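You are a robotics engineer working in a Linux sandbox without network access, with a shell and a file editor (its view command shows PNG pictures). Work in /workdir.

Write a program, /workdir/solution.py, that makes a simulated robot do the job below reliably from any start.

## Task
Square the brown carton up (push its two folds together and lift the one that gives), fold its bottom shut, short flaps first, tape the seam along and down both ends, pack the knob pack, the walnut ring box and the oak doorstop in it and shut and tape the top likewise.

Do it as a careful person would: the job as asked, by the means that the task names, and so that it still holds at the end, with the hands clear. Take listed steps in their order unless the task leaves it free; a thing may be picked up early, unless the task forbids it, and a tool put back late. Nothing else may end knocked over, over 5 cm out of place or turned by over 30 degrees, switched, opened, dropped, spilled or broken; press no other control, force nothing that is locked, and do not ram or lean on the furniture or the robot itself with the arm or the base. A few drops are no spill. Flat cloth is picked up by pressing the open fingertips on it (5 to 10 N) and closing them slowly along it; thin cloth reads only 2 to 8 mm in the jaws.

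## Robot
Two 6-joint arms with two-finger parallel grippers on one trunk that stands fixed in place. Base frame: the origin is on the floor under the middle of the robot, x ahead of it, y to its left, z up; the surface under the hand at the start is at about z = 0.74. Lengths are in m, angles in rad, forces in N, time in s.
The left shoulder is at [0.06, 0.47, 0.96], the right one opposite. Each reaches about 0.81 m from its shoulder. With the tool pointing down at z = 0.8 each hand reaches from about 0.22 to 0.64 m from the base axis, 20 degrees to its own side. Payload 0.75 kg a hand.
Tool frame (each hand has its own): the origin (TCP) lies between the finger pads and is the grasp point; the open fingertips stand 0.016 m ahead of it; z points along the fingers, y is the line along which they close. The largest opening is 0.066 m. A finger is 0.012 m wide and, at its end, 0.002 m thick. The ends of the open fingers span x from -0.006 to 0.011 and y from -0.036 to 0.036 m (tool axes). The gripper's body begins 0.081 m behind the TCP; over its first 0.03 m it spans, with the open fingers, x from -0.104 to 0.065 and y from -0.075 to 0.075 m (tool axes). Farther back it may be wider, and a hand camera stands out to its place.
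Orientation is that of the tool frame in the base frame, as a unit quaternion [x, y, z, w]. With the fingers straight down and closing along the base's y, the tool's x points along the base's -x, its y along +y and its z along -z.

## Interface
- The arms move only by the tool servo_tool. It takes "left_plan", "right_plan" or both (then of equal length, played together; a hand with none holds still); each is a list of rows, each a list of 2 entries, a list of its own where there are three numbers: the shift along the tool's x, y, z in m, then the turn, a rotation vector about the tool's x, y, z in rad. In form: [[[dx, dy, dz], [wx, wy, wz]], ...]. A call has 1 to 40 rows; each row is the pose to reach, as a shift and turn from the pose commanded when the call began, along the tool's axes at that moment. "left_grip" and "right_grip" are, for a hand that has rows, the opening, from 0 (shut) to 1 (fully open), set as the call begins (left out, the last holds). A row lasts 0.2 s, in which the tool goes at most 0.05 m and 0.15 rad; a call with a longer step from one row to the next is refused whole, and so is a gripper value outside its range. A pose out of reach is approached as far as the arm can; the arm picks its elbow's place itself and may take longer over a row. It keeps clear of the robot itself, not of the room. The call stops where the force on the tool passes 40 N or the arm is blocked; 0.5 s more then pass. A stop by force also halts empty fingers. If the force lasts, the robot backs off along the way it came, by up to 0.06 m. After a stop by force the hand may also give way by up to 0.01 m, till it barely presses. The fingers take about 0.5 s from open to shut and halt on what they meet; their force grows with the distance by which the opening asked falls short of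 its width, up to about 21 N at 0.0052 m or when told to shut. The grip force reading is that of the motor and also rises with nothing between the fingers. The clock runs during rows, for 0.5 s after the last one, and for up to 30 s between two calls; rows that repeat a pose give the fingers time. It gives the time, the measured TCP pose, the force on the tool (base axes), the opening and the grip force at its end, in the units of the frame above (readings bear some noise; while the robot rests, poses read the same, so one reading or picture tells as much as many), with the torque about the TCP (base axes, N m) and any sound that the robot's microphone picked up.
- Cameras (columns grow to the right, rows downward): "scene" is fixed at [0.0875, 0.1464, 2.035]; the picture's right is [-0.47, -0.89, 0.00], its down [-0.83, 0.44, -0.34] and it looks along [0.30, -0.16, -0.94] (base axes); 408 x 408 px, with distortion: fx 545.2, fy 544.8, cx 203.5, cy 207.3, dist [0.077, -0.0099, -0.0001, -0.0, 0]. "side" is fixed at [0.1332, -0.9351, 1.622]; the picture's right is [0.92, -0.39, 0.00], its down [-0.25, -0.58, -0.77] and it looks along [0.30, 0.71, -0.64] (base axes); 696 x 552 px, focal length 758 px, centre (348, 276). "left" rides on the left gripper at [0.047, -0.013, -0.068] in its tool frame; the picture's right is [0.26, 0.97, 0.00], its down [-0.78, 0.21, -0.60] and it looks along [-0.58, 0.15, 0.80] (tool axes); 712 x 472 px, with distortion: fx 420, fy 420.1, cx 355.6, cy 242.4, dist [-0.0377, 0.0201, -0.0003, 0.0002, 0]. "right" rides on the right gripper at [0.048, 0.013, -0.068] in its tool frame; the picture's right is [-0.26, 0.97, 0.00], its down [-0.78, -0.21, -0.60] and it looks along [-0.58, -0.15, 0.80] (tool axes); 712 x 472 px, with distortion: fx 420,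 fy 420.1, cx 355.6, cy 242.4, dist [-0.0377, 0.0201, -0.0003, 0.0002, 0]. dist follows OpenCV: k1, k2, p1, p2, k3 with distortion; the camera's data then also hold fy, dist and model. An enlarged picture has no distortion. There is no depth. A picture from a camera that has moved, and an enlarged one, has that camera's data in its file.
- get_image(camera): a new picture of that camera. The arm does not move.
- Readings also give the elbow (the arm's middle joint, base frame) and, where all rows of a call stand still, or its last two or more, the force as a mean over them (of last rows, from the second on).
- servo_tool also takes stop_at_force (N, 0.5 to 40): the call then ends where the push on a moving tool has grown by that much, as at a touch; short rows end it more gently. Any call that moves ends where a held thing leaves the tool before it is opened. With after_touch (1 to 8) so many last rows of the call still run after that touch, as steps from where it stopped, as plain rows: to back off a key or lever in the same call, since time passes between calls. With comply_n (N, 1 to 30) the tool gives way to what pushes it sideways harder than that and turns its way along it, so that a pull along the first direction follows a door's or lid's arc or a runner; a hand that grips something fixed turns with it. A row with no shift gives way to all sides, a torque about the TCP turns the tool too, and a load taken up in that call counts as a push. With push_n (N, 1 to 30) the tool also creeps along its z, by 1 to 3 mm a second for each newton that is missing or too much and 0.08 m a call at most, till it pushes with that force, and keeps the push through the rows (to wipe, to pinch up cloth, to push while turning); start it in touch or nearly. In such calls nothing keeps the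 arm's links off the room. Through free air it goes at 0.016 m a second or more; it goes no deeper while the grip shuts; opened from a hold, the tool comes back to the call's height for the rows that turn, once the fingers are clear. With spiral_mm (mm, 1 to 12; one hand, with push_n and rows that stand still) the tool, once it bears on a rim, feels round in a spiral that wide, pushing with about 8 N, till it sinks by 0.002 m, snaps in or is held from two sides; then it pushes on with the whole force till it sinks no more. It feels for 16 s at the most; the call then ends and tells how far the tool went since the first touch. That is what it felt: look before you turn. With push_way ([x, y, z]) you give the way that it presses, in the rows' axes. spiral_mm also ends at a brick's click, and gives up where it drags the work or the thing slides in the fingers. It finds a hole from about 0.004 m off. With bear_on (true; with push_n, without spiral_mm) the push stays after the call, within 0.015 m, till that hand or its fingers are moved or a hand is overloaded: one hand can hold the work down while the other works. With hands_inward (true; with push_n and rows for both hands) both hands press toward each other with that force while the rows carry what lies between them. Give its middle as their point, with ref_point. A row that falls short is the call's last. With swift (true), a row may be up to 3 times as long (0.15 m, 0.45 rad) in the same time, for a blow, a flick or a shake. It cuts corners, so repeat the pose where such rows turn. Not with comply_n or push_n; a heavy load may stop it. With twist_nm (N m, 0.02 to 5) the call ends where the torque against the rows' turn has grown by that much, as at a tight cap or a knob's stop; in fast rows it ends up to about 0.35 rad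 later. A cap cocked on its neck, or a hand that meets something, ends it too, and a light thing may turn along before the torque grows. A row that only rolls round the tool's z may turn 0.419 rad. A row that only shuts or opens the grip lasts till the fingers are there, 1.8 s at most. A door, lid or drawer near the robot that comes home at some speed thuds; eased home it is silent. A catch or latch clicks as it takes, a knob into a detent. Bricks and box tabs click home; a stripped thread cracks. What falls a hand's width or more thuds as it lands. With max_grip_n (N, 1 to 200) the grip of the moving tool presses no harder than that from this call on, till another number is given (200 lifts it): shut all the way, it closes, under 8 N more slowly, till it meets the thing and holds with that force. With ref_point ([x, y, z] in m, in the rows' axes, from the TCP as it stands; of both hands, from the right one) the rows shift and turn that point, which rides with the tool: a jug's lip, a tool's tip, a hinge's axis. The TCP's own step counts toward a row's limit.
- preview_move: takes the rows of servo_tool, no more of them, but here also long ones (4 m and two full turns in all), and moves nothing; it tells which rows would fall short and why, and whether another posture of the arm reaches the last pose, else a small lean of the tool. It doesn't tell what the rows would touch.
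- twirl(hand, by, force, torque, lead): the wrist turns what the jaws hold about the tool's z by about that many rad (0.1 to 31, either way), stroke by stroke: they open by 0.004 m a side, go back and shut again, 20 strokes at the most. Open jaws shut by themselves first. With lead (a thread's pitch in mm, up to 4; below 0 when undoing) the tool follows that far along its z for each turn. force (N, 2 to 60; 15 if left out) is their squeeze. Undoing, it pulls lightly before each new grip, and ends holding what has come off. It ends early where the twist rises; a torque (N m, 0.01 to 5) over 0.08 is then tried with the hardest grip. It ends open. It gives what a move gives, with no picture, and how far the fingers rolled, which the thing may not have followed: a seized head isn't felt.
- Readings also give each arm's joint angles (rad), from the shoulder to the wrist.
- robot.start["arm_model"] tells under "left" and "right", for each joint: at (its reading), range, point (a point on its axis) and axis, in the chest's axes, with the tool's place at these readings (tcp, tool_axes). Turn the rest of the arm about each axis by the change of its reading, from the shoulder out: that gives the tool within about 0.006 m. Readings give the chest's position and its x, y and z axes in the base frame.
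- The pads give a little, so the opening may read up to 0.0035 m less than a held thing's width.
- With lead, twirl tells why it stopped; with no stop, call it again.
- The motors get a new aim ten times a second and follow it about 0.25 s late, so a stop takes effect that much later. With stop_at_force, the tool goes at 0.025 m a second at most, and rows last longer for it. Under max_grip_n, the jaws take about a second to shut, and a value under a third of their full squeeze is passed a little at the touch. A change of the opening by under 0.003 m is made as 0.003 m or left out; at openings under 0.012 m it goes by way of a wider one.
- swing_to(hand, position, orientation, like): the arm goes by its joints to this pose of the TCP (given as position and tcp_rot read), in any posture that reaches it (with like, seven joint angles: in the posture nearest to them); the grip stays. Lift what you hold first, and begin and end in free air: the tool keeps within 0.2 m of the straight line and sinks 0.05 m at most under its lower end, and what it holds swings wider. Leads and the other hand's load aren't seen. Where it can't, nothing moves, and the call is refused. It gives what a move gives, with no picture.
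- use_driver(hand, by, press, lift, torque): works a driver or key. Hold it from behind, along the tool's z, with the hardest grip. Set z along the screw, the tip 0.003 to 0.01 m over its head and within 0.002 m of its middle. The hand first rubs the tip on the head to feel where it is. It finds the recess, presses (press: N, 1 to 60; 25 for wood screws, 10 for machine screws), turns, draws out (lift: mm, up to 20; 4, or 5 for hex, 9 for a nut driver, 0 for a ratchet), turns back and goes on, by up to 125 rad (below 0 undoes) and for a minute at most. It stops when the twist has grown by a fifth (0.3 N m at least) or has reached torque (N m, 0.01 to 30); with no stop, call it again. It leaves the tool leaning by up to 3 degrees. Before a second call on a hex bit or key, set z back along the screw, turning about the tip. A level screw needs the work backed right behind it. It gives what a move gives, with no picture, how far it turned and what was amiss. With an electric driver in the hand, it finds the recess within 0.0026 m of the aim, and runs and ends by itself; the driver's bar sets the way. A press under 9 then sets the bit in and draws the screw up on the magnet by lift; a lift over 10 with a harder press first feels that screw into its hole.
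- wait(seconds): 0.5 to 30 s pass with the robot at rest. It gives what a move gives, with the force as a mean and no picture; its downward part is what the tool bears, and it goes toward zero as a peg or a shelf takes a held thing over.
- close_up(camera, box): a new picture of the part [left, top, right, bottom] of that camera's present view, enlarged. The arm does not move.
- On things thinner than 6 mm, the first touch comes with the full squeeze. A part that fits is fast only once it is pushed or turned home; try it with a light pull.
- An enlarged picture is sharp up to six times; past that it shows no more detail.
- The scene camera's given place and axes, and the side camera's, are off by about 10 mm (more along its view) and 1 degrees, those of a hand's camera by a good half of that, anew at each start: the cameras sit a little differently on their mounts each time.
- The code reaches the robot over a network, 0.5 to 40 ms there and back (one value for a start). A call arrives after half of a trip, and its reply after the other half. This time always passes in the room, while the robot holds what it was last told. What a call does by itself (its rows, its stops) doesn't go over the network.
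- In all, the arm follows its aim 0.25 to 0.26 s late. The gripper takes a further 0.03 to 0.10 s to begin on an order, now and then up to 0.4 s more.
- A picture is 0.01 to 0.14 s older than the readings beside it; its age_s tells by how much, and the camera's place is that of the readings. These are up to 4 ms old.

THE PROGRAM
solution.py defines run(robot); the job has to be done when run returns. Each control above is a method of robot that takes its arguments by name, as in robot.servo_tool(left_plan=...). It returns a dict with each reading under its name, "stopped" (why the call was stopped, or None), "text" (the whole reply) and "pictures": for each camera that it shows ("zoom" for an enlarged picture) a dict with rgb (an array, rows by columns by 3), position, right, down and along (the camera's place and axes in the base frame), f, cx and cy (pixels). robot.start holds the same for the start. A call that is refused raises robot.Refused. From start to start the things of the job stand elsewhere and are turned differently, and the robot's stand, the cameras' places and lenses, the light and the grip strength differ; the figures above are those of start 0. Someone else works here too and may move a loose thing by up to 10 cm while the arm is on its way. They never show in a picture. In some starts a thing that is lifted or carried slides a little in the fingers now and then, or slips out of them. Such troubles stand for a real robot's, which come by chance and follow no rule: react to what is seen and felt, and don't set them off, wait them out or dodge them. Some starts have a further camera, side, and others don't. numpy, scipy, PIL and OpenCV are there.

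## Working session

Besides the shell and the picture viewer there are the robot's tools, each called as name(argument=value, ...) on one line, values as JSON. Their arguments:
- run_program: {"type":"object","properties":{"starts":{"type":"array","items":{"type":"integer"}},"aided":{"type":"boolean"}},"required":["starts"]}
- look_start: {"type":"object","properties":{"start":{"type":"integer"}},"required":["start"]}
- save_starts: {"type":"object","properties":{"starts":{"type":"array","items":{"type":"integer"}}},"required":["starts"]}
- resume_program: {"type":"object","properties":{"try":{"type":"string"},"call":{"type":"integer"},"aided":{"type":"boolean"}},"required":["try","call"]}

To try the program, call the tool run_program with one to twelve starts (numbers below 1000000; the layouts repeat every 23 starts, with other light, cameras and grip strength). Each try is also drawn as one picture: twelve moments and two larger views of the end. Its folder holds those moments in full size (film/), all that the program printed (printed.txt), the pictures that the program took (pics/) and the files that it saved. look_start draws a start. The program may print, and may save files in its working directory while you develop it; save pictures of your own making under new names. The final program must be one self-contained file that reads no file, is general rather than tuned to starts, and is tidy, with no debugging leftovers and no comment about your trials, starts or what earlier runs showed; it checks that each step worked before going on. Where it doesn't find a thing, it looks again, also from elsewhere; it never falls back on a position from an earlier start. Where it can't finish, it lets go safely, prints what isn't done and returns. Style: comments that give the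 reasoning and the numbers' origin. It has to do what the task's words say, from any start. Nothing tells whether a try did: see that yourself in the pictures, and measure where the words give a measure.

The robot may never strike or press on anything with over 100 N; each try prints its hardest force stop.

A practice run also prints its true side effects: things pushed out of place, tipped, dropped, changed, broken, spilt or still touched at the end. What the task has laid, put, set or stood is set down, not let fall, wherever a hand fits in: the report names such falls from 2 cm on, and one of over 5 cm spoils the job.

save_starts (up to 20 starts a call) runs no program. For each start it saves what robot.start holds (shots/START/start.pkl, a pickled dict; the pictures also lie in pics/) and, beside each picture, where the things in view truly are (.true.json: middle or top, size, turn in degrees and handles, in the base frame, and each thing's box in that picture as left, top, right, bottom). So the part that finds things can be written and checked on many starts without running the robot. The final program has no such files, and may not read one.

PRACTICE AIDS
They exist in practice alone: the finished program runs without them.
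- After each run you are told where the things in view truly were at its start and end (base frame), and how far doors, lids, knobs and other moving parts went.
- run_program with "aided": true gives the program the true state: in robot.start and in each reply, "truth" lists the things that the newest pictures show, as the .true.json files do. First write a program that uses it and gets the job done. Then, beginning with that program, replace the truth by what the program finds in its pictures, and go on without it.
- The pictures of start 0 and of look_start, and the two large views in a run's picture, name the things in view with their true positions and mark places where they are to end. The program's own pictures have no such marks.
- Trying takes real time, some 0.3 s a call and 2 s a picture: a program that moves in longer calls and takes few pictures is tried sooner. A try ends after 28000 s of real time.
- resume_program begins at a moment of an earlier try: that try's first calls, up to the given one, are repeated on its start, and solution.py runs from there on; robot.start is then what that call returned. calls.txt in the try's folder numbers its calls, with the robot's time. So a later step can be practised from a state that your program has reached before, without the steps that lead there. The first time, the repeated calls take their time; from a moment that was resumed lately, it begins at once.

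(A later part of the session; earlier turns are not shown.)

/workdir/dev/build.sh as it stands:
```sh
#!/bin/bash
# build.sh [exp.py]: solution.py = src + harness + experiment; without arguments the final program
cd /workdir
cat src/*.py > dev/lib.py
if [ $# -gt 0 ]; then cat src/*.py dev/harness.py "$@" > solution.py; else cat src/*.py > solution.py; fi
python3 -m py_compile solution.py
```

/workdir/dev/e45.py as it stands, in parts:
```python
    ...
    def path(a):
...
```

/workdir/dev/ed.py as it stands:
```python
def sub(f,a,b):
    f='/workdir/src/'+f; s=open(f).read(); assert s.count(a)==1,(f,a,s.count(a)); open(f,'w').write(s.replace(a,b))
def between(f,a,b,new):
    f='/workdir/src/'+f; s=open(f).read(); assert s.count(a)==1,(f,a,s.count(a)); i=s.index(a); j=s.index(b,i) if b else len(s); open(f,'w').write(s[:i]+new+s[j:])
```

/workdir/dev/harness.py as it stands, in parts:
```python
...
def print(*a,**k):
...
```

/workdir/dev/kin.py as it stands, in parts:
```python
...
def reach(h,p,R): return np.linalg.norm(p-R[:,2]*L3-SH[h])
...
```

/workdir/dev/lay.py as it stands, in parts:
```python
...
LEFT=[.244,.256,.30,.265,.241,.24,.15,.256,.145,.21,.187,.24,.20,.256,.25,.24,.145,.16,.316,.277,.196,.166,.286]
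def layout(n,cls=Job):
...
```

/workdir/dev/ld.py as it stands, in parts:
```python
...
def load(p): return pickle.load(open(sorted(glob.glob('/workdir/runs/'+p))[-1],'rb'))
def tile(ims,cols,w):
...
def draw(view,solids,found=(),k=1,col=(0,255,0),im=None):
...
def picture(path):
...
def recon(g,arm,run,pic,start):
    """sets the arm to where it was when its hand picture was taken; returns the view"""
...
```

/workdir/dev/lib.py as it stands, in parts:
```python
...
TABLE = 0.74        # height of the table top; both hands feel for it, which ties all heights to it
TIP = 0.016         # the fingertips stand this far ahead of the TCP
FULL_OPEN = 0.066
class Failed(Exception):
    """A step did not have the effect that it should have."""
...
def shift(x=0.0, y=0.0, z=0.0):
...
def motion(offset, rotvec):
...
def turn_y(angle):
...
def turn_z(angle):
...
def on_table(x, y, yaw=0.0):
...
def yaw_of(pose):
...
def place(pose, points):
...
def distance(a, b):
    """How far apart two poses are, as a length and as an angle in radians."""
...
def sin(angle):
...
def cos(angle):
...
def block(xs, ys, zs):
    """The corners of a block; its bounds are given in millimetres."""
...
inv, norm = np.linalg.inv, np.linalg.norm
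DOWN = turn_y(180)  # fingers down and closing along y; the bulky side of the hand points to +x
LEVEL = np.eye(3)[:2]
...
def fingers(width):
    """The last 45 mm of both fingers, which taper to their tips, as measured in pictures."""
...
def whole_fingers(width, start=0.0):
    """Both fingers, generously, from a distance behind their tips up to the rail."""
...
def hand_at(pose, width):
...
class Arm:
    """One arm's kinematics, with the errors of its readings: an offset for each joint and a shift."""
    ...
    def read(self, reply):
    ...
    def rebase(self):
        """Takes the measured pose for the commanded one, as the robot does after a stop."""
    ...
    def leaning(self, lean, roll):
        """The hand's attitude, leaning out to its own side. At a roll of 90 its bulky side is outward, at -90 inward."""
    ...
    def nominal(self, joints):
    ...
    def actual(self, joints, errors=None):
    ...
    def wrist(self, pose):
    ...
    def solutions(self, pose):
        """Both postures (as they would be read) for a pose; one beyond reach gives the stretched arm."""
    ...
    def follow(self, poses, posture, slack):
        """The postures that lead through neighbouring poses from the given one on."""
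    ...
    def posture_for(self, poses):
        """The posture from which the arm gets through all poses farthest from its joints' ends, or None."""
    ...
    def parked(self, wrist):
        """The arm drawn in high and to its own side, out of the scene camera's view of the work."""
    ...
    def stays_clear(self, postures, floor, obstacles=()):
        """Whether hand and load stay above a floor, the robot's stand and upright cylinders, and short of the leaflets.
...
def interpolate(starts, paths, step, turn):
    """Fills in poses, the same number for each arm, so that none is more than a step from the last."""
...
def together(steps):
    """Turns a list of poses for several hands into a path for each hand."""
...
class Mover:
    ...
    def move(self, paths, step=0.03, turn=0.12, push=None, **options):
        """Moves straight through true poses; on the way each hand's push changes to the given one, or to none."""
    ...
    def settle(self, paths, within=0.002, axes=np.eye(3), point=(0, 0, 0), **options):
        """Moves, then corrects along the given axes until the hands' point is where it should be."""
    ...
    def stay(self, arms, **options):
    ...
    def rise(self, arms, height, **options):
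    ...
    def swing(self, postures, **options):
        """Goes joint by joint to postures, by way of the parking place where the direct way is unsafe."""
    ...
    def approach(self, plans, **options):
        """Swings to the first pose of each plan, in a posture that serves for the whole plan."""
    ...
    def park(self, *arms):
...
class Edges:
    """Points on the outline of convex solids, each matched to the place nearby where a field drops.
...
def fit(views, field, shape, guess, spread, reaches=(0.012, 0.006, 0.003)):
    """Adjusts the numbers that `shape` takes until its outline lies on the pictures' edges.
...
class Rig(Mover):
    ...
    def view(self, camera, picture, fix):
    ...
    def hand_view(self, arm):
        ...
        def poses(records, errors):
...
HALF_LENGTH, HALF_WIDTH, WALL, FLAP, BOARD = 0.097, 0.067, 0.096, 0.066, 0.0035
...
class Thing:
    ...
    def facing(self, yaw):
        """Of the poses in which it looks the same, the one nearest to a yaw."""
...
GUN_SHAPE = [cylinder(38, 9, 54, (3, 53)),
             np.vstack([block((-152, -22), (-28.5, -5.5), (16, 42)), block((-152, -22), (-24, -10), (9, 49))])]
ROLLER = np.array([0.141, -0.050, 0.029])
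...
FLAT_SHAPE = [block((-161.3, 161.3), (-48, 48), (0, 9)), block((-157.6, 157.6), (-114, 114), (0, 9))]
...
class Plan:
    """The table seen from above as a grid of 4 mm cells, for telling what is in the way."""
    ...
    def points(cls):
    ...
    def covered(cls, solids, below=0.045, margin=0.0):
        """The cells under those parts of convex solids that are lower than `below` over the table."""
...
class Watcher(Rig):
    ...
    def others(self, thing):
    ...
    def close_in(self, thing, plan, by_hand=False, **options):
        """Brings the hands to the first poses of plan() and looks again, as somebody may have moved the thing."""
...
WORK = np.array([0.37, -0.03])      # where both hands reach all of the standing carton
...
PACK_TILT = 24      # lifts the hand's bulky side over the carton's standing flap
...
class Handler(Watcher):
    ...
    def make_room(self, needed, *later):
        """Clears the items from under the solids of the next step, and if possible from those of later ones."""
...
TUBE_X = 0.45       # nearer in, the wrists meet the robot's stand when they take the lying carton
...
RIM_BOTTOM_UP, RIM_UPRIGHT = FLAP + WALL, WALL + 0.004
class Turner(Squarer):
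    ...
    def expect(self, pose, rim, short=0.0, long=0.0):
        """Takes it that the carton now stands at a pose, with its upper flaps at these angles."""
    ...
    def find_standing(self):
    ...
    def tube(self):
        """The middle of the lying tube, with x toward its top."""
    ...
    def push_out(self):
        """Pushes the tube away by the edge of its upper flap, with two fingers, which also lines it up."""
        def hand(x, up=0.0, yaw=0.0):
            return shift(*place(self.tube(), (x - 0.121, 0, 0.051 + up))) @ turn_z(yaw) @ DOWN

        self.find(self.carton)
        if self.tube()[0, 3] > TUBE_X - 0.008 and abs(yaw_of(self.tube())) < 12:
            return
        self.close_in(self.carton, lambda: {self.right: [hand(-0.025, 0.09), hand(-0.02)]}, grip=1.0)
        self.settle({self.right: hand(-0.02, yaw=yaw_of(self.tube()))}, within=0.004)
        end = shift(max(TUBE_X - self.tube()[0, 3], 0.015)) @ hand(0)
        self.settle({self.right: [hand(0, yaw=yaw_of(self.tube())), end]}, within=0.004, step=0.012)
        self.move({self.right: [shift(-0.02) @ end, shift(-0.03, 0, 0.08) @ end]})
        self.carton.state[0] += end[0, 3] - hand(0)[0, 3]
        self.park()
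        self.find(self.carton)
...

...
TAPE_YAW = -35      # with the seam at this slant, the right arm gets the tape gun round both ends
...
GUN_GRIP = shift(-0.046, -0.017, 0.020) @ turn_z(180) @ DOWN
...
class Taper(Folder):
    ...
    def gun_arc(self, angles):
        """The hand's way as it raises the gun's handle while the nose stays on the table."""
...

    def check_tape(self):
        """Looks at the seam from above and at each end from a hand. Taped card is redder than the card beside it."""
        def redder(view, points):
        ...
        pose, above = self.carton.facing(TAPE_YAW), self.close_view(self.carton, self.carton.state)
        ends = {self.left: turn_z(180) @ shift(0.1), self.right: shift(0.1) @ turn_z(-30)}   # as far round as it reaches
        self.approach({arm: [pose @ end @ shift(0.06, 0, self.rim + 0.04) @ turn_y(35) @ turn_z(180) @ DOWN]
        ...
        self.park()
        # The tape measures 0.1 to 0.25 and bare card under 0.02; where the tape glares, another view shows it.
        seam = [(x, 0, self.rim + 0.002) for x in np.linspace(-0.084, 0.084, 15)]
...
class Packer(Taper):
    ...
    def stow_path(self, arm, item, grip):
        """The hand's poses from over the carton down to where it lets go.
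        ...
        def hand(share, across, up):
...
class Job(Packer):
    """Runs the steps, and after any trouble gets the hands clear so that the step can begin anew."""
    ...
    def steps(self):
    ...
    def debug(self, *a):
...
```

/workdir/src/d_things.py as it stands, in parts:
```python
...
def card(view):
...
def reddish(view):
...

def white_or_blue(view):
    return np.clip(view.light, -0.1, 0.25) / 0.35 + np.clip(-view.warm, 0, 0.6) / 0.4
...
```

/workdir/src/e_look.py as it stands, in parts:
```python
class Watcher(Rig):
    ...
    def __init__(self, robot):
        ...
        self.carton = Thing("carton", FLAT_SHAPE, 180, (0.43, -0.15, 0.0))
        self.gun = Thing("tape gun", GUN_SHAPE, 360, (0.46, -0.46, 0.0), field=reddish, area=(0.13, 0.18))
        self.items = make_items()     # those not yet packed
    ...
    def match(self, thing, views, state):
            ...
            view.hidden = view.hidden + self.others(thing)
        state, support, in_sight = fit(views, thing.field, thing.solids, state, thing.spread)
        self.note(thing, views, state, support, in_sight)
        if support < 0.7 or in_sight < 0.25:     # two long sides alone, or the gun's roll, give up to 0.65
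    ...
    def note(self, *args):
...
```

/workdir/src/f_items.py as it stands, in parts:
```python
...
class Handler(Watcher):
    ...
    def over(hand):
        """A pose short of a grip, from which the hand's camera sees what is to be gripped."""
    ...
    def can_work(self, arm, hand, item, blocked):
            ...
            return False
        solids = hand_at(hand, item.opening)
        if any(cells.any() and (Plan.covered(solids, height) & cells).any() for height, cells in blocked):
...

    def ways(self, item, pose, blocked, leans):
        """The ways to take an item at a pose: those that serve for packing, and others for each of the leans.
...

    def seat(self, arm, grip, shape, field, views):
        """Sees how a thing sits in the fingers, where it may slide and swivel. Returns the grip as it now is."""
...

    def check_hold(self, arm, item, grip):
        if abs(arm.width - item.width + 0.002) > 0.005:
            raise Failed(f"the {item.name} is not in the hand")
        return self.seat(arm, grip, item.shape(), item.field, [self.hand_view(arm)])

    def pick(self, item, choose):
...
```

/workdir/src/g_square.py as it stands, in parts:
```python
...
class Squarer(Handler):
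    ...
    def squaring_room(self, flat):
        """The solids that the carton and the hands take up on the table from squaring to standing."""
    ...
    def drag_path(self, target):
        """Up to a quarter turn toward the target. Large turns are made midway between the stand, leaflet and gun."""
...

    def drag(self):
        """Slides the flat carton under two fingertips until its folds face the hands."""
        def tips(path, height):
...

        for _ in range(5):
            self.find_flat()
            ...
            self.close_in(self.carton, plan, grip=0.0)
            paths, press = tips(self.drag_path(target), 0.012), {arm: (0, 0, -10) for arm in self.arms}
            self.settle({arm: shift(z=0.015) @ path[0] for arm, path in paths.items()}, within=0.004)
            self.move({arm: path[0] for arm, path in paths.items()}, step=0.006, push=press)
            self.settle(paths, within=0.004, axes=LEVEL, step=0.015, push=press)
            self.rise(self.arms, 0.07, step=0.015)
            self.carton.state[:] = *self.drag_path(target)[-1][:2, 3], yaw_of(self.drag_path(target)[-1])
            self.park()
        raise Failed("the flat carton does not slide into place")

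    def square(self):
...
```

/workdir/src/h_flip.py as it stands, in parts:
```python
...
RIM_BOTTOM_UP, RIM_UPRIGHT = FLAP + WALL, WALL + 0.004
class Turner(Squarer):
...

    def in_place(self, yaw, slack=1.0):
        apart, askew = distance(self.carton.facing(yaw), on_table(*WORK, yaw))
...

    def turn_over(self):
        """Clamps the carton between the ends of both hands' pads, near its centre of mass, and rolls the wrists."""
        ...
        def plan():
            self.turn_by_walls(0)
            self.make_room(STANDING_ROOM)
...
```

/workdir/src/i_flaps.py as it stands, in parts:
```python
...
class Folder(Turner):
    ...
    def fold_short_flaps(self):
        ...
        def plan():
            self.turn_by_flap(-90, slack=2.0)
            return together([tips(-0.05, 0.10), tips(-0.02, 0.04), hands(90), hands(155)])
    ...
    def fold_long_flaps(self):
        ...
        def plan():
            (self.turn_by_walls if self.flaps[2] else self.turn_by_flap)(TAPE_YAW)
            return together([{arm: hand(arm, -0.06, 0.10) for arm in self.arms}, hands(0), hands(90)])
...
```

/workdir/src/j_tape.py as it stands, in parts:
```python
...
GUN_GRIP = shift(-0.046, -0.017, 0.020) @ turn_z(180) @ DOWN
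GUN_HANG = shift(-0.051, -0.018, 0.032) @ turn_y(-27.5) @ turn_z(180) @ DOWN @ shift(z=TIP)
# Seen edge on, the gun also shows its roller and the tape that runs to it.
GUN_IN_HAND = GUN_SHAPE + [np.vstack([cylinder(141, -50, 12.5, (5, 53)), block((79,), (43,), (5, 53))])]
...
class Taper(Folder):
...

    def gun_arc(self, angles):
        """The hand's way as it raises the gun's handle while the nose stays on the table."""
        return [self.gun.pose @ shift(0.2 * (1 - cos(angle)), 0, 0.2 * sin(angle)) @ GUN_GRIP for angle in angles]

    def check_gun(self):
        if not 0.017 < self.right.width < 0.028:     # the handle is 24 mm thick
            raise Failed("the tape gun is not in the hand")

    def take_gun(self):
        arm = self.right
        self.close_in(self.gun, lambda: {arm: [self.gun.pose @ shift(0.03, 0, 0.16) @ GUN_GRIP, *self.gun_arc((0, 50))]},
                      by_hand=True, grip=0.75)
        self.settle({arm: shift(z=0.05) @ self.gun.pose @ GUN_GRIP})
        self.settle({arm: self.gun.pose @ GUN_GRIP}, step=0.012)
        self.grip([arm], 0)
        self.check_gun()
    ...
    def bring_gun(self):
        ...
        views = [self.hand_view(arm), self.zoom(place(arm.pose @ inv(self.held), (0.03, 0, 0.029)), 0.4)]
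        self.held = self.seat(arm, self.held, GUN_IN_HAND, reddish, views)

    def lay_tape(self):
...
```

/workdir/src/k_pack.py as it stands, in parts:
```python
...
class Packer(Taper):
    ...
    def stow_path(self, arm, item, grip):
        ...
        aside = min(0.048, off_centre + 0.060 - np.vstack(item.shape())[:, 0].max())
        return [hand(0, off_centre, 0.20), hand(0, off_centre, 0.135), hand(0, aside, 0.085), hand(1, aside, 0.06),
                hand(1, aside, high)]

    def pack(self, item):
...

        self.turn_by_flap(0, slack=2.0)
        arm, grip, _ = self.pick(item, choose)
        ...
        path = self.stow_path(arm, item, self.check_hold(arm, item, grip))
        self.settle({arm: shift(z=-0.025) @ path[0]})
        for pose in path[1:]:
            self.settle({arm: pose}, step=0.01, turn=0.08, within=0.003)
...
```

View /workdir/dev/m.png

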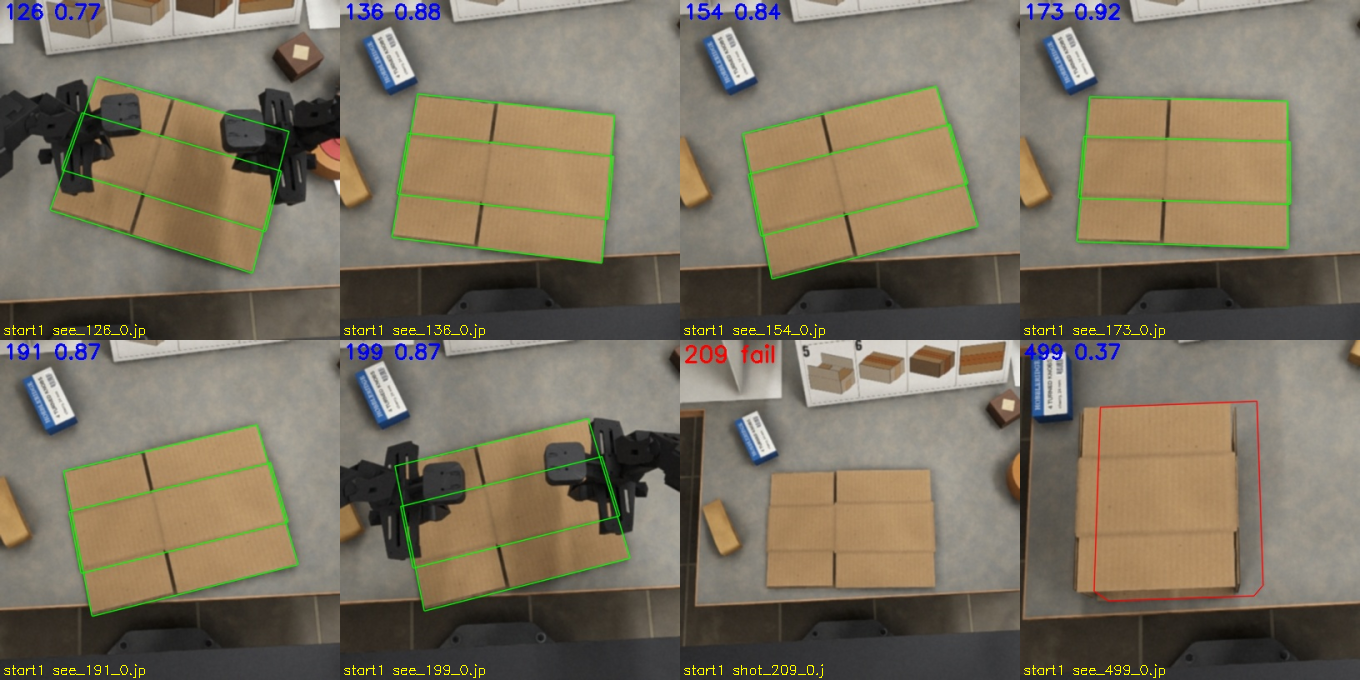

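```bash
cd /workdir; python3 - <<'E'
import sys; sys.path.insert(0,'dev')
from ed import *
sub('g_square.py','''            self.settle(paths, within=0.004, axes=LEVEL, step=0.015, push=press)
            self.rise(self.arms, 0.07, step=0.015)
''','''            self.settle(paths, within=0.004, axes=LEVEL, step=0.015, push=press)
            for arm in self.arms:
                arm.lead[:2] = 0    # or the hands would drag the carton on as they ease off
            self.stay(self.arms, hold=0)
            self.rise(self.arms, 0.07, step=0.015)
''')
sub('d_things.py','''def white_or_blue''','''def orange_or_red(view):
    """For the gun on the table, where a hand's camera may show the top of its roll as a pale yellow."""
    return np.maximum(reddish(view), card(view))


def white_or_blue''')
sub('e_look.py','field=reddish, area','field=orange_or_red, area')
between('e_look.py','        state, support, in_sight = fit(','        self.note(','''        fits = [fit(views, thing.field, thing.solids, state, thing.spread)]
        if isinstance(thing, Item) and thing.period == 360:     # from above, a wedge's two ends look much alike
            fits.append(fit(views, thing.field, thing.solids, state + (0, 0, 180), thing.spread))
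        state, support, in_sight = fits[-1] if fits[-1][1] > fits[0][1] + 0.1 else fits[0]
''')
between('f_items.py','    def seat(','    def check_hold','''    def seat(self, arm, grip, shape, field, views, swivels=(0,)):
        """Sees how a thing sits in the fingers, where it may slide and swivel. Returns that grip and how well it fits."""
        def solids(x):
            return [place(arm.pose @ motion(x[:3], x[3:]) @ inv(grip), solid) for solid in shape]

        spread = np.array([0.005, 0.001, 0.005, 0.02, 0.07, 0.02])
        found, support, _ = max((fit(views, field, solids, np.radians([0, 0, 0, 0, swivel, 0]), spread)
                                 for swivel in swivels), key=lambda result: result[1])
        self.debug("seat", found, support, (views, solids(found), arm.pose))
        grip = grip @ inv(motion(found[:3], found[3:])) if support > 0.55 else grip
        arm.load = [place(inv(grip), solid) for solid in shape]
        return grip, support

''')
sub('f_items.py',"item.field, [self.hand_view(arm)])\n","item.field, [self.hand_view(arm)])[0]\n")
sub('j_tape.py',"turn_y(-27.5)","turn_y(-40)")
sub('j_tape.py','''        self.held = self.seat(arm, self.held, GUN_IN_HAND, reddish, views)
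''','''        self.held, support = self.seat(arm, self.held, GUN_IN_HAND, reddish, views, swivels=range(-16, 25, 8))
        if support < 0.55:
            raise Failed("it cannot be seen how the tape gun sits in the hand")
''')
E
dev/build.sh; cd dev; cat > t9.py <<'E'
from ld import *
print(inv(shift(-0.051, -0.018, 0.032) @ turn_y(-27.5) @ turn_z(180) @ DOWN @ shift(z=TIP)@inv(motion((-.004,0,-.001),(0,np.radians(-17),0))))@GUN_HANG)
print(shift(-0.051, -0.018, 0.032) @ turn_y(-27.5) @ turn_z(180) @ DOWN @ shift(z=TIP)@inv(motion((-.004,0,-.001),(0,np.radians(-17),0)))@shift(z=-TIP))
print(shift(-0.051, -0.018, 0.032) @ turn_y(-27.5) @ turn_z(180) @ DOWN @ shift(z=TIP)@inv(motion((-.002,0,0),(0,np.radians(-11),0)))@shift(z=-TIP))
g=load('087_start13/at_246.pkl'); arm=g.right; arm.width=0.022
hv=recon(g,arm,'087_start13',387,13); zv=g.view('scene',picture('087_start13/pics/388_zoom.png'),g.scene_fix); zv.hidden=hand_at(arm.pose,0.022)
def shape(x): 
    z0,z1,y0,y1,r,x1=x[6:]
    return [GUN_IN_HAND[0],np.vstack([block((-152,x1),(y0,y1),(z0+r,z1-r)),block((-152,x1),(y0+r,y1-r),(z0,z1))]),GUN_IN_HAND[2]]
def solids(x): return [place(arm.pose @ motion(x[:3], x[3:6]) @ inv(GUN_HANG), s) for s in shape(x)]
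x,s,i=fit([hv,zv],reddish,solids,np.array([0,0,0,0,np.radians(-4),0,12,44,-28.5,-5.5,5,-22]),np.array([0.005, 0.001, 0.005, 0.02, 0.07, 0.02,5,5,1,1,2,3]))
print(x,s)
tile([cv2.resize(draw(v,solids(x),Edges(v,reddish(v),solids(x),0.003).found),(712,472)) if v is hv else cv2.copyMakeBorder(cv2.resize(draw(v,solids(x),Edges(v,reddish(v),solids(x),0.003).found),(472,472)),0,0,0,240,0) for v in (hv,zv)],2,712)
E
python3 t9.py
```

```text
[[ 0.997 -0.    -0.078 -0.001]
 [ 0.     1.    -0.     0.   ]
 [ 0.078  0.     0.997 -0.   ]
 [ 0.     0.     0.     1.   ]]
[[ 0.713 -0.     0.701 -0.051]
 [-0.    -1.    -0.    -0.018]
 [ 0.701 -0.    -0.713  0.031]
 [ 0.     0.     0.     1.   ]]
[[ 0.783 -0.     0.623 -0.052]
 [-0.    -1.    -0.    -0.018]
 [ 0.623 -0.    -0.783  0.032]
 [ 0.     0.     0.     1.   ]]
[ -0.      0.     -0.     -0.017  -0.074  -0.01    8.594  43.372 -28.511  -6.874   6.61  -22.534] 0.8434763529826302
```

View /workdir/dev/m.png

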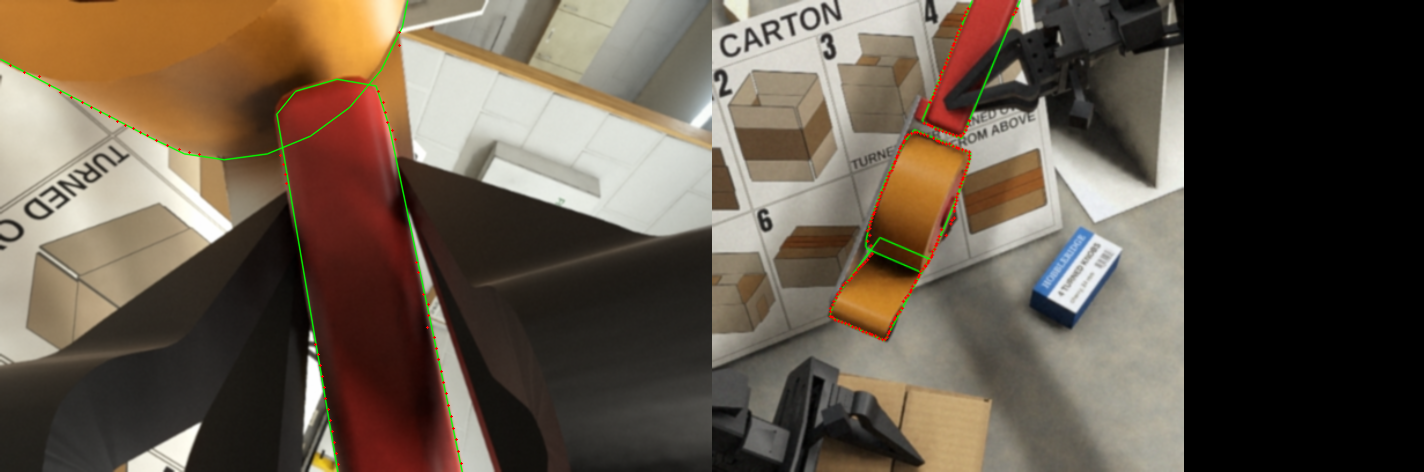

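```bash
cd /workdir; python3 - <<'E'
import sys; sys.path.insert(0,'dev')
from ed import *
sub('d_things.py',"block((-152, -22), (-28.5, -5.5), (16, 42)), block((-152, -22), (-24, -10), (9, 49))","block((-152, -22), (-28.5, -6), (17, 39)), block((-152, -22), (-23.5, -11), (12, 44))")
sub('j_tape.py','''    def check_tape(self):''','''    def end_views(self):
        """Each hand looks at the end of the carton that is on its side, the right one from as far round as it reaches."""
        ends = {self.left: turn_z(180) @ shift(0.1), self.right: shift(0.1) @ turn_z(-30)}
        self.approach({arm: [self.carton.facing(TAPE_YAW) @ end @ shift(0.06, 0, self.rim + 0.04) @ turn_y(35)
                             @ turn_z(180) @ DOWN] for arm, end in ends.items()}, grip=1.0, hold=2)
        views = [self.hand_view(arm) for arm in self.arms]
        self.park()
        return views

    def check_tape(self):''')
between('j_tape.py','        ends = {self.left: turn_z(180) @ shift(0.1), self.right: shift(0.1) @ turn_z(-30)}   #','        # The tape measures','''        near, far = self.end_views()
''')
sub('h_flip.py','''        self.close_in(self.carton, lambda: {self.right: [hand(-0.025, 0.09), hand(-0.02)]}, grip=1.0)
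        self.settle({self.right: hand(-0.02, yaw=yaw_of(self.tube()))}, within=0.004)
        end = shift(max(TUBE_X - self.tube()[0, 3], 0.015)) @ hand(0)
        self.settle({self.right: [hand(0, yaw=yaw_of(self.tube())), end]}, within=0.004, step=0.012)
        self.move({self.right: [shift(-0.02) @ end, shift(-0.03, 0, 0.08) @ end]})
''','''        arm = self.left if self.tube()[1, 3] > 0 else self.right
        self.close_in(self.carton, lambda: {arm: [hand(-0.025, 0.09), hand(-0.02)]}, grip=1.0)
        self.settle({arm: hand(-0.02, yaw=yaw_of(self.tube()))}, within=0.004)
        end = shift(max(TUBE_X - self.tube()[0, 3], 0.015)) @ hand(0)
        self.settle({arm: [hand(0, yaw=yaw_of(self.tube())), end]}, within=0.004, step=0.012)
        self.move({arm: [shift(-0.02) @ end, shift(-0.03, 0, 0.08) @ end]})
''')
E
dev/build.sh; cat > dev/dry.py <<'E'
from lay import *
import traceback, inspect
from scipy.spatial import ConvexHull
Arm.give=lambda s,j,f:0.0
def cloud(s):
    s=s if len(s)<20 else s[::3]
    return np.vstack([a+(b-a)*t for a,b in itertools.combinations(s,2) for t in (0,.25,.5,.75,1)])
def depth(solid,pts):
    lo,hi=solid.min(0),solid.max(0); pts=pts[np.all((pts>lo)&(pts<hi),1)]
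    if not len(pts): return 0
    e=ConvexHull(solid).equations; return max(0,(-(pts@e[:,:3].T+e[:,3]).max(1)).max())
def where():
    return '>'.join([f.function for f in inspect.stack(0)[::-1] if f.filename.endswith('lib.py') and f.function not in('play','move','stay','succeeds','<genexpr>','<lambda>','plan','settle','seal','shut','square_up','<listcomp>','<dictcomp>')][-3:])
class Dry(Job):
    def play(s,postures,grip=None,hold=1,**o):
        s.calls+=1; w=where()
        for arm,path in postures.items():
            if grip is not None: arm.width=(grip[arm] if isinstance(grip,dict) else grip)*FULL_OPEN
            for q in path[::-2]:
                P=arm.actual(q); H=hand_at(P,arm.width)[:4]+[place(P,f) for f in fingers(arm.width)+whole_fingers(arm.width,45)]; L=[place(P,l) for l in arm.load]; pts=np.vstack(H+L)
                body=np.vstack(H[:4]+L)
                s.worst('table',w,TABLE+0.002-np.vstack(H[:4]+(L if 'roll' in w or 'bring' in w else []))[:,2].min())
                s.worst('platform',w,np.minimum(0.2-pts[:,0],0.836-pts[:,2]).max())
                s.worst('stand',w,np.minimum(pts[:,0]-s.stand-np.minimum(0.45*(pts[:,2]-TABLE),0.03),1.02-pts[:,2]).max())
                for t in (s.gun,*s.items,s.carton):
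                    if not t.seen or pts[:,2].min()>t.top: continue
                    own=t is s.carton or (t is s.gun and 'gun' in w) or (t is s.cur and ('pick' in w or 'set_down' in w))
                    if t is s.carton and ('pack' in w or 'lay_tape' in w): continue
                    C=np.vstack([cloud(x) for x in t.solids()])
                    s.worst(t.name[:6],w,max(depth(h,C) for h in (H[:4] if own and t is not s.carton else H[:4]+L if own else H+L)))
            arm.joints=path[-1].copy(); arm.reading=arm.command=arm.nominal(path[-1])
    def worst(s,k,w,d):
        if d>0.002: s.hits[k,w]=max(s.hits.get((k,w),0),d)
    def bend_over(s,arm,end):
        before, after = (arm.parked((end[3], np.copysign(0.5, j[4]), end[5])) for j in (arm.posture, end))
        s.swing({arm:before}); arm.joints=arm.posture=after; arm.reading=arm.command=arm.nominal(after)
    def grip(s,arms,width):
        Job.grip(s,arms,width); w=inspect.stack(0)[1].function
        if width==0:
            for a in arms: a.width={'pick':s.cur and s.cur.width-.001,'take_gun':.022}.get(w,.003)
    def pick(s,item,choose): s.cur=item; s.log.append(item.name[0]); return Job.pick(s,item,choose)
    def set_down(s,arm,item,grip,spot): s.cur=item; return Job.set_down(s,arm,item,grip,spot)
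    def match(s,t,v,st): t.seen=True; return True
    def find(s,t):
        t.seen=True
        if t is s.carton and s.moved is not None and inspect.stack(0)[1].function in('square','find_standing') and s.calls>s.moved+8:
            s.moved=s.calls; t.state[:3]+=s.rng.normal(0,(.003,.003,1.2))+((0,s.rng.uniform(0,.025),0) if len(t.state)==4 else 0)
    def find_flat(s): pass
    def zoom(s,*a): pass
    def hand_view(s,a): pass
    def close_view(s,*a): pass
    def seat(s,arm,grip,shape,field,views,swivels=(0,)):
        if len(swivels)>1: grip=grip@inv(motion((0,0,0),(0,np.radians(s.rng.uniform(-6,10)),0)))
        arm.load=[place(inv(grip),x) for x in shape]; return grip,1
    def check_tape(s): s.find_standing(); s.end_views()
    def succeeds(s,step,*a):
        def f(*a):
            try: step(*a)
            except Failed as e:
                s.log.append('\n    !'+'>'.join(f.name for f in traceback.extract_tb(e.__traceback__)[1:] if f.name not in('move','settle','<dictcomp>','plan','follow'))[-60:]+': '+str(e)[:60]+' '); raise
        return Job.succeeds(s,f,*a)
lib.print=lambda *a:None
def setup(n,seed):
    g=layout(n,Dry); g.log=[]; g.hits={}; g.calls=0; g.cur=None; g.moved=0; g.rng=r=np.random.default_rng(seed*100+n); P=Plan.points()
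    g.robot.Refused=KeyError; g.robot.wait=lambda **k:None
    g.stand=(g.leaf[0]-.085) if g.leaf is not None else 1
    for a in g.arms: a.errors=r.normal(0,1,9)*g.ARM_SPREAD*0.8; a.rebase()
    far=max(.615,np.vstack(g.others(None))[:,0].max()+.025); g.left.far=g.right.far=far
    if seed:
        it=(g.items+[g.carton,g.gun])[r.integers(5)]; s0=it.state.copy()
        for _ in range(100):
            it.state=s0+np.r_[r.uniform(-.07,.07,2),r.uniform(-20,20)]; c=np.vstack(it.solids())
            if not (Plan.covered(it.solids())&Plan.covered(g.others(it),1,.01)).any() and c[:,0].min()>.26 and c[:,0].max()<far-.02 and c[:,1].max()<LEFT[n] and c[:,1].min()>LEFT[n]-.8: g.log.append('(%s %s)'%(it.name[:4],np.round(it.state-s0,2))); break
        else: it.state=s0
    g.table=(P[...,0]>.282)&(P[...,0]<far-.009)&(P[...,1]<LEFT[n]-.004)&(P[...,1]>LEFT[n]-.8)&(P[...,1]>g.gun.state[1])
    g.park(); g.hits={}
    return g
def simulate(a):
    n,seed,last=a; t=time.time(); g=setup(n,seed)
    for name,step in list(g.steps())[2:last]:
        if not any(g.succeeds(step) for _ in range(2)): g.log.append('NOT DONE '+name); break
        g.log.append('|')
    print(n,seed,'%.0fs'%(time.time()-t),''.join(g.log),*['\n    x %s %s %.0f'%(*k,d*1e3) for k,d in g.hits.items()],flush=True)
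if __name__=='__main__':
    seeds=eval(sys.argv[1]); last=int(sys.argv[2]); ns=list(map(int,sys.argv[3:])) or range(23)
    from multiprocessing import Pool
    Pool(2).map(simulate,[(n,s,last) for s in seeds for n in ns],1)
E
cd dev; OMP_NUM_THREADS=1 timeout 550 python3 dry.py [0] 99 13 1
```

```text
13 0 13s owk||||k|oo|w|| 
    x platform stand_up 11 
    x carton fold_short_flaps>fold_along 10 
    x carton fold_short_flaps 12 
    x stand bring_gun 18 
    x stand lay_tape>roll 90 
    x table turn_over 6
1 0 14s ow||||kk|o|w|| 
    x platform stand_up 7 
    x carton fold_short_flaps>fold_along 10 
    x carton fold_short_flaps 12 
    x table turn_over 6
```

```bash
cd /workdir/dev; python3 - <<'E'
s=open('dry.py').read()
s=s.replace("for k,d in g.hits.items()]","for k,d in g.hits.items() if not(k[0]=='carton' and 'fold_short' in k[1] or k[0]=='stand' and ('lay_tape' in k[1] or 'bring' in k[1]) or k==('platform','stand_up') and d<.013 or k==('table','turn_over') and d<.008)]")
open('dry.py','w').write(s)
E
OMP_NUM_THREADS=1 timeout 550 python3 dry.py [0] 99 | cut -c1-160
```

```text
0 0 0s 
    !square_up>drag>close_in>approach: the work is out of reach 
    !square_up>drag>close_in>approach: the work is out of reach NOT DONE squaring the carton up
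2 0 13s wko||||kk|o
    !pack>close_in>approach: the work is out of reach o
    !pack>close_in>approach: the work is out of reach NOT DONE packing the oak doorstop
3 0 0s k
    !square_up>drag>close_in>approach: the work is out of reach 
    !square_up>drag>close_in>approach: the work is out of reach NOT DONE squaring the carton up
1 0 14s ow||||kk|o|w||
4 0 1s w
    !square_up>drag>close_in>approach: the work is out of reach 
    !square_up>drag>close_in>approach: the work is out of reach NOT DONE squaring the carton up
5 0 5s oww||
    !shut>seal>take_gun>close_in>approach: the work is out of reach 
    !shut>seal>take_gun>close_in>approach: the work is out of reach NOT DONE shutting and taping the bottom
7 0 0s k
    !square_up>drag>close_in>approach: the work is out of reach 
    !square_up>drag>close_in>approach: the work is out of reach NOT DONE squaring the carton up
8 0 1s o
    !square_up>drag>close_in>approach: the work is out of reach 
    !square_up>drag>close_in>approach: the work is out of reach NOT DONE squaring the carton up
6 0 6s wko||||k|o
    !pack>close_in>approach: the work is out of reach o
    !pack>close_in>approach: the work is out of reach NOT DONE packing the oak doorstop 
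    x stand close_in>approach>swing 5 
    x stand pack>pick 6
9 0 1s k
    !square_up>drag>close_in>approach: the work is out of reach 
    !square_up>drag>close_in>approach: the work is out of reach NOT DONE squaring the carton up
10 0 1s w
    !square_up>drag>close_in>approach: the work is out of reach 
    !square_up>drag>close_in>approach: the work is out of reach NOT DONE squaring the carton up
12 0 0s 
    !square_up>drag>close_in>approach: the work is out of reach 
    !square_up>drag>close_in>approach: the work is out of reach NOT DONE squaring the carton up
13 0 13s owk||||k|oo|w||
11 0 14s woo||||kk|o|w||
14 0 2s w
    !square_up>drag>close_in>approach: the work is out of reach 
    !square_up>drag>close_in>approach: the work is out of reach NOT DONE squaring the carton up
16 0 2s kw
    !square_up>drag>close_in>approach: the work is out of reach 
    !square_up>drag>close_in>approach: the work is out of reach NOT DONE squaring the carton up
17 0 1s o
    !square_up>drag>close_in>approach: the work is out of reach 
    !square_up>drag>close_in>approach: the work is out of reach NOT DONE squaring the carton up
15 0 3s w
    !square_up>drag>close_in>approach: the work is out of reach 
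    !square_up>drag>close_in>approach: the work is out of reach NOT DONE squaring the carton up
19 0 0s k
    !square_up>drag>close_in>approach: the work is out of reach 
    !square_up>drag>close_in>approach: the work is out of reach NOT DONE squaring the carton up
20 0 0s 
    !square_up>drag>close_in>approach: the work is out of reach 
    !square_up>drag>close_in>approach: the work is out of reach NOT DONE squaring the carton up
21 0 1s k
    !square_up>drag>close_in>approach: the work is out of reach 
    !square_up>drag>close_in>approach: the work is out of reach NOT DONE squaring the carton up
22 0 5s ok||||k|o|w||
18 0 12s wkkok||||k|o|w|| 
    x stand set_down>approach>swing 8
```

```bash
cd /workdir/dev; cat > t9.py <<'E'
from dry import *
g=setup(5,0); a=g.right
for x,y,yaw in ((.42,-.41,10),(.42,-.37,3),(.41,-.54,15),(.47,-.54,11),(.5,-.44,15),(.36,-.45,10),(.42,-.45,-15),(.42,-.45,35)):
    g.gun.state[:]=x,y,yaw; P=[g.gun.pose @ shift(0.03, 0, 0.16) @ GUN_GRIP, *g.gun_arc((0,25,45, 50))]
    print(x,y,yaw,a.posture_for(P) is not None,[np.round(a.solutions(p)[0],2) for p in (P[0],P[-1])])
print(a.limits.T)
g=setup(2,0); g.expect(on_table(*WORK,0),RIM_UPRIGHT)
for it in g.items:
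  for a in g.arms:
    for turn in range(0,360,it.period):
        P=g.stow_path(a,it,it.grip(turn,it.off_centre,PACK_TILT)); print(it.name[:4],a.name,turn,a.posture_for(P) is not None,np.round([norm(a.wrist(p)) for p in P],3),np.round(a.solutions(P[0])[0],2),np.round(a.solutions(P[-1])[0],2))
        break
E
python3 t9.py
```

```text
0.42 -0.41 10 False [array([0.1 , 0.07, 1.9 , 0.03, 1.12, 3.07]), array([0.11, 0.2 , 1.74, 0.03, 1.15, 3.08])]
0.42 -0.37 3 True [array([ 0.22,  0.08,  1.88,  0.03,  1.13, -2.97]), array([ 0.2 ,  0.21,  1.72,  0.03,  1.15, -2.99])]
0.41 -0.54 15 True [array([-0.27,  0.07,  1.9 ,  0.03,  1.13,  2.62]), array([-0.21,  0.19,  1.76,  0.03,  1.14,  2.67])]
0.47 -0.54 11 True [array([-0.23,  0.24,  1.66,  0.03,  1.19,  2.73]), array([-0.19,  0.37,  1.48,  0.03,  1.23,  2.76])]
0.5 -0.44 15 True [array([0.01, 0.31, 1.55, 0.03, 1.23, 2.9 ]), array([0.03, 0.45, 1.36, 0.03, 1.28, 2.92])]
0.36 -0.45 10 True [array([-0.01, -0.13,  2.13,  0.03,  1.09,  2.96]), array([0.01, 0.01, 2.  , 0.03, 1.09, 2.98])]
0.42 -0.45 -15 True [array([ 0.01,  0.04,  1.94,  0.03,  1.12, -2.86]), array([-0.02,  0.17,  1.79,  0.03,  1.14, -2.89])]
0.42 -0.45 35 True [array([-0.02,  0.09,  1.87,  0.03,  1.13,  2.52]), array([0.04, 0.2 , 1.74, 0.03, 1.15, 2.58])]
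[[-3.034 -1.795  0.055 -3.034 -1.813 -3.034]
 [ 3.034  1.202  3.087  3.034  2.179  3.034]]
knob left 0 True [0.587 0.567 0.567 0.551 0.549] [ 0.97  0.77  0.7   0.32  1.27 -0.66] [ 1.01  0.92  1.08  0.    0.55 -0.62]
knob right 0 True [0.538 0.516 0.514 0.496 0.493] [ 0.9   0.49  1.15  0.29  1.2  -0.76] [ 0.94  0.72  1.44 -0.02  0.47 -0.7 ]
oak  left 0 False [0.593 0.574 0.567 0.573 0.57 ] [ 0.97  0.81  0.61  0.32  1.31 -0.64] [ 0.95  1.01  0.89  0.65  1.08 -0.8 ]
oak  right 0 True [0.544 0.522 0.514 0.52  0.517] [ 0.91  0.51  1.11  0.29  1.22 -0.75] [ 0.88  0.79  1.3   0.64  1.05 -0.96]
waln left 0 True [0.573 0.552 0.568 0.562 0.558] [ 0.94  0.67  0.86  0.34  1.22 -0.7 ] [ 0.98  0.94  1.    0.38  0.81 -0.78]
waln right 0 True [0.526 0.503 0.515 0.509 0.503] [ 0.87  0.43  1.24  0.3   1.19 -0.8 ] [ 0.92  0.73  1.38  0.4   0.75 -0.93]
```

```bash
cd /workdir; python3 - <<'E'
import sys; sys.path.insert(0,'dev')
from ed import *
between('g_square.py','    def drag(self):','        for _ in range(5):','''    def drag_hands(self, path, height):
        """Both hands' ways with their fingertips on the carton, as near to its middle as the arms reach."""
        middle = path[len(path) // 2]
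        for x, y in sorted(itertools.product((0, -0.02, -0.04, -0.06), (0, 0.02, 0.04, 0.06, -0.02, -0.04)), key=norm):
            spots = {arm: place(inv(middle), middle[:3, 3] + (x, y + arm.side * 0.075, 0)) for arm in self.arms}
            hands = {arm: [shift(*place(pose, spot)) @ turn_z(arm.side * 30) @ arm.leaning(30, -90) for pose in path]
                     for arm, spot in spots.items()}
            if all(np.all(np.abs(spots[arm][:2]) < (0.145, 0.1)) and norm(arm.wrist(shift(z=0.08) @ pose)) < arm.REACH - 0.008
                   for arm in self.arms for pose in hands[arm]):
                return {arm: [shift(z=height) @ pose for pose in hands[arm]] for arm in self.arms}
        raise Failed("the flat carton is out of reach")

    def drag(self):
        """Slides the flat carton under two fingertips until its folds face the hands."""
        def plan():
            self.find_flat()
            path = self.drag_path(target)
            self.make_room([place(pose, solid) for pose in path for solid in FLAT_SHAPE], self.squaring_room(target))
            return {arm: [shift(z=0.07) @ poses[0]] + poses for arm, poses in self.drag_hands(path, 0.012).items()}

''')
sub('g_square.py','paths, press = tips(self.drag_path(target), 0.012),','paths, press = self.drag_hands(self.drag_path(target), 0.012),')
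between('j_tape.py','    def gun_arc','    def check_gun','''    def gun_arc(self, angles):
        """The hand's way as it raises the gun's handle while the nose stays on the table.

        The wrist's roll has a gap of 12 degrees just about here; if need be the gun is taken and left that much askew.
        """
        def arc(angles, askew):
            return [self.gun.pose @ shift(0.2 * (1 - cos(angle)), 0, 0.2 * sin(angle)) @ GUN_GRIP @ turn_z(askew)
                    for angle in angles]

        return arc(angles, next((askew for askew in (0, 3, -3, 6, -6, 9, -9, 12, -12) if self.right.posture_for(
            arc((0, 50), askew - 2.5) + arc((50, 0), askew + 2.5)) is not None), 0))

''')
between('j_tape.py','        self.close_in(self.gun','        self.grip([arm], 0)','''        self.close_in(self.gun, lambda: {arm: [shift(0.03, 0, 0.16) @ self.gun_arc([0])[0]]}, by_hand=True, grip=0.75)
        hand = self.gun_arc([0])[0]
        self.approach({arm: [shift(z=0.1) @ hand, hand]})
        self.settle({arm: shift(z=0.05) @ hand})
        self.settle({arm: hand}, step=0.012)
''')
sub('k_pack.py','''        return [hand(0, off_centre, 0.20), hand(0, off_centre, 0.135), hand(0, aside, 0.085), hand(1, aside, 0.06),
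                hand(1, aside, high)]''','''        return [hand(0, off_centre - 0.03, 0.20), hand(0, off_centre, 0.175), hand(0, off_centre, 0.135),
                hand(0, aside, 0.085), hand(1, aside, 0.06), hand(1, aside, high)]''')
sub('k_pack.py','''        self.settle({arm: shift(z=-0.025) @ path[0]})
        for pose in path[1:]:''','''        self.settle({arm: path[1]})
        for pose in path[2:]:''')
sub('k_pack.py','slack=2.0','slack=1.25')
s=open('dev/dry.py').read()
s=s.replace("""arm.command=arm.nominal(path[-1])
""","""arm.command=arm.nominal(path[-1])
        A,B=(hand_at(a.pose,a.width)[:4]+[place(a.pose,l) for l in a.load] for a in s.arms)
        if norm(s.left.pose[:3,3]-s.right.pose[:3,3])<0.35:
            C=np.vstack([cloud(b) for b in B]); s.worst('hands',w,max(depth((a[:,None]+block(*[(-6,6)]*3)).reshape(-1,3),C) for a in A))
""")
open('dev/dry.py','w').write(s)
E
dev/build.sh; cd dev; OMP_NUM_THREADS=1 timeout 570 python3 dry.py [0] 99 | cut -c1-160
```

```text
0 0 6s ko||||k|o|w||
1 0 14s ow||||kk|o|w||
2 0 15s wko||||kk|o|w||
3 0 8s kow||||k|o
    !pack>close_in>approach: the work is out of reach o|w||
4 0 5s wk||||k|o|w||
6 0 7s wko||||k|o|w|| 
    x stand close_in>approach>swing 5 
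    x stand pack>pick 6
5 0 12s oww||||kk|o|w||
8 0 3s okk|||
    !turn_over>close_in>turn_by_walls>close_in>approach: the work is out of reach 
    !turn_over>close_in>turn_by_walls>close_in>approach: the work is out of reach NOT DONE turning it over 
    x stand set_down>approach>swing 28
7 0 11s kwo||||kk|o|w||
10 0 6s wook||||k|o|w||
9 0 14s kkw||||k|oo|w||
11 0 14s woo||||kk|o|w||
12 0 19s ok|||kk|k|o|w|| 
    x carton close_in>approach>swing 10 
    x carton rearrange>set_aside>pick 10 
    x carton set_down>approach>swing 4
13 0 13s owk||||k|oo|w||
14 0 14s wo||||kk|o|w||
16 0 6s kwo||||k|o|w||
17 0 7s owkk||||k|o|w|| 
    x stand close_in>approach>swing 2 
    x stand pack>pick 2
15 0 26s wo||||kk|o|ww|| 
    x carton close_in>approach>swing 9 
    x carton rearrange>set_aside>pick 9
18 0 12s wkkok||||k|o|w|| 
    x stand set_down>approach>swing 8
19 0 4s ko||||k|o|w||
21 0 15s kwo||||k|oo|w||
20 0 19s wkk||||k|oo|w||
22 0 5s ok||||k|o|w||
```

```bash
cd /workdir; python3 - <<'E'
import sys,re; sys.path.insert(0,'dev')
from ed import *
between('f_items.py','        solids = hand_at(hand, item.opening)','    def ways(','''        solids = [np.vstack(ends) for ends in zip(hand_at(hand, item.opening), hand_at(self.over(hand), item.opening))]
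        if any(cells.any() and (Plan.covered(solids, height) & cells).any() for height, cells in blocked):
            return False
        posture = arm.posture_for([hand, self.over(hand)])
        return posture is not None and arm.stays_clear(
            [posture, *arm.follow([self.over(hand)], posture, 0.01)], TABLE + 0.003)

''')
between('h_flip.py','    def in_place(','    def turn_over(','''    def in_place(self, target, slack):
        apart, askew = distance(self.carton.facing(yaw_of(target)), target)
        return apart < 0.008 * slack and askew < 0.07 * slack

    def turn_path(self, target):
        start = self.carton.facing((self.carton.state[2] + 135) % 180 - 135)
        return [start] + interpolate({0: start}, {0: [target]}, 0.015, 0.08)[0]

    def turn_by_flap(self, target, slack=1.0):
        """Pinches the long flap on the right hand's side and slides the carton to a pose."""
        def pinches(up=0.0):
            path = self.turn_path(target)
            lean = self.carton.state[7 if cos(yaw_of(path[0]) - self.carton.state[2]) > 0 else 6]
            return [pose @ shift(0, 0.03 * sin(lean) - HALF_WIDTH, self.rim + 0.028 + up) @ DOWN for pose in path]

        arm = self.right
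        for _ in range(4):
            self.find_standing()
            if self.in_place(target, slack):
                return
            self.make_room([place(pose, self.carton.shape(0)[0]) for pose in self.turn_path(target)])
            self.close_in(self.carton, lambda: {arm: pinches(0.075)[:1] + pinches()}, grip=0.6)
            self.settle({arm: pinches(0.05)[0]}, within=0.003)
            self.settle({arm: pinches()[0]}, step=0.015, within=0.003)
            self.grip([arm], 0)
            self.settle({arm: pinches()}, step=0.015, turn=0.08, within=0.003)
            self.grip([arm], 0.033)
            self.rise([arm], 0.075)
            self.carton.state[:3] = *target[:2, 3], yaw_of(target)
            slack = max(slack, 1.5)
        raise Failed("the carton does not turn")

    def turn_by_walls(self, target):
        """Slides the carton between the open left hand and the shut right one: three points that fix its yaw.

        The right hand keeps coming from the right, since its wrist would go straight if it turned along.
        """
        def hands(pose, gap=0.0, up=0.0):
            tips = {arm: pose @ shift(0, arm.side * (0.075 + gap), self.rim - 0.032 + up) for arm in self.arms}
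            tips[self.right] = shift(*tips[self.right][:3, 3]) @ turn_z(10)
            return {arm: tips[arm] @ arm.leaning(40, 90) for arm in self.arms}

        for slack in (1.0, 1.5, 1.5, 2.0):
            self.find_standing()
            if self.in_place(target, slack):
                return
            self.make_room([place(pose, self.carton.shape(0)[0]) for pose in self.turn_path(target)])
            self.close_in(self.carton, lambda: together([hands(self.turn_path(target)[0], 0.05, 0.11)]
                                                        + [hands(pose) for pose in self.turn_path(target)]),
                          grip={self.left: 1.0, self.right: 0.0})
            path = self.turn_path(target)
            self.settle(hands(path[0], 0.016), within=0.003)
            self.move(hands(path[0], -0.009), step=0.008)
            self.move(together([hands(pose, -0.009) for pose in path]), step=0.01)
            self.move(together([hands(path[-1], 0.02), hands(path[-1], 0.05, 0.11)]))
            self.carton.state[:3] = *target[:2, 3], yaw_of(target)
        raise Failed("the carton does not turn")

''')
sub('h_flip.py','self.turn_by_walls(0)','self.turn_by_walls(on_table(*WORK))')
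sub('i_flaps.py','self.turn_by_flap(-90, slack=2.0)','self.turn_by_flap(on_table(*WORK, -90), slack=2.0)')
sub('i_flaps.py','self.turn_by_flap)(TAPE_YAW)','self.turn_by_flap)(on_table(*WORK, TAPE_YAW))')
sub('k_pack.py','self.turn_by_flap(0, slack=1.25)','self.turn_by_flap(on_table(*WORK) @ shift(-0.005, 0.015), slack=1.25)     # the left arm is at full stretch here')
E
dev/build.sh; cd dev; cat > t9.py <<'E'
from dry import *
g=setup(8,0); self=g
for rim in (RIM_BOTTOM_UP,):
  g.expect(on_table(*WORK,-35),rim)
  def hands(pose, gap=0.0, up=0.0):
    tips = {arm: pose @ shift(0, arm.side * (0.075 + gap), self.rim - 0.032 + up) for arm in self.arms}
    tips[self.right] = shift(*tips[self.right][:3, 3]) @ turn_z(10)
    return {arm: tips[arm] @ arm.leaning(40, 90) for arm in self.arms}
  path=g.turn_path(on_table(*WORK)); P=together([hands(path[0],.05,.11),hands(path[0]),hands(path[-1])])
  for a in g.arms: print(a.name,a.posture_for(P[a]),a.errors,*[(round(norm(a.wrist(p)),3),np.round(a.solutions(p)[0],2)) for p in P[a]],sep='\n')
E
python3 t9.py
```

```text
left
[0.567 0.756 0.829 0.71  1.691 1.537]
[-0.012 -0.009 -0.01  -0.012 -0.081 -0.007 -0.005  0.004  0.005]
(np.float64(0.577), array([0.57, 0.76, 0.83, 0.71, 1.69, 1.54]))
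(np.float64(0.552), array([0.66, 0.83, 1.06, 0.74, 1.4 , 1.41]))
(np.float64(0.434), array([0.76, 0.46, 1.75, 0.92, 0.72, 1.66]))
right
[ 0.65  -0.024  2.011  0.749  0.891  1.672]
[ 0.01   0.005 -0.     0.03   0.053 -0.023  0.003 -0.     0.007]
(np.float64(0.374), array([ 0.65, -0.02,  2.01,  0.75,  0.89,  1.67]))
(np.float64(0.382), array([0.69, 0.31, 1.97, 0.96, 0.67, 1.39]))
(np.float64(0.408), array([0.59, 0.38, 1.86, 0.91, 0.76, 1.38]))
```

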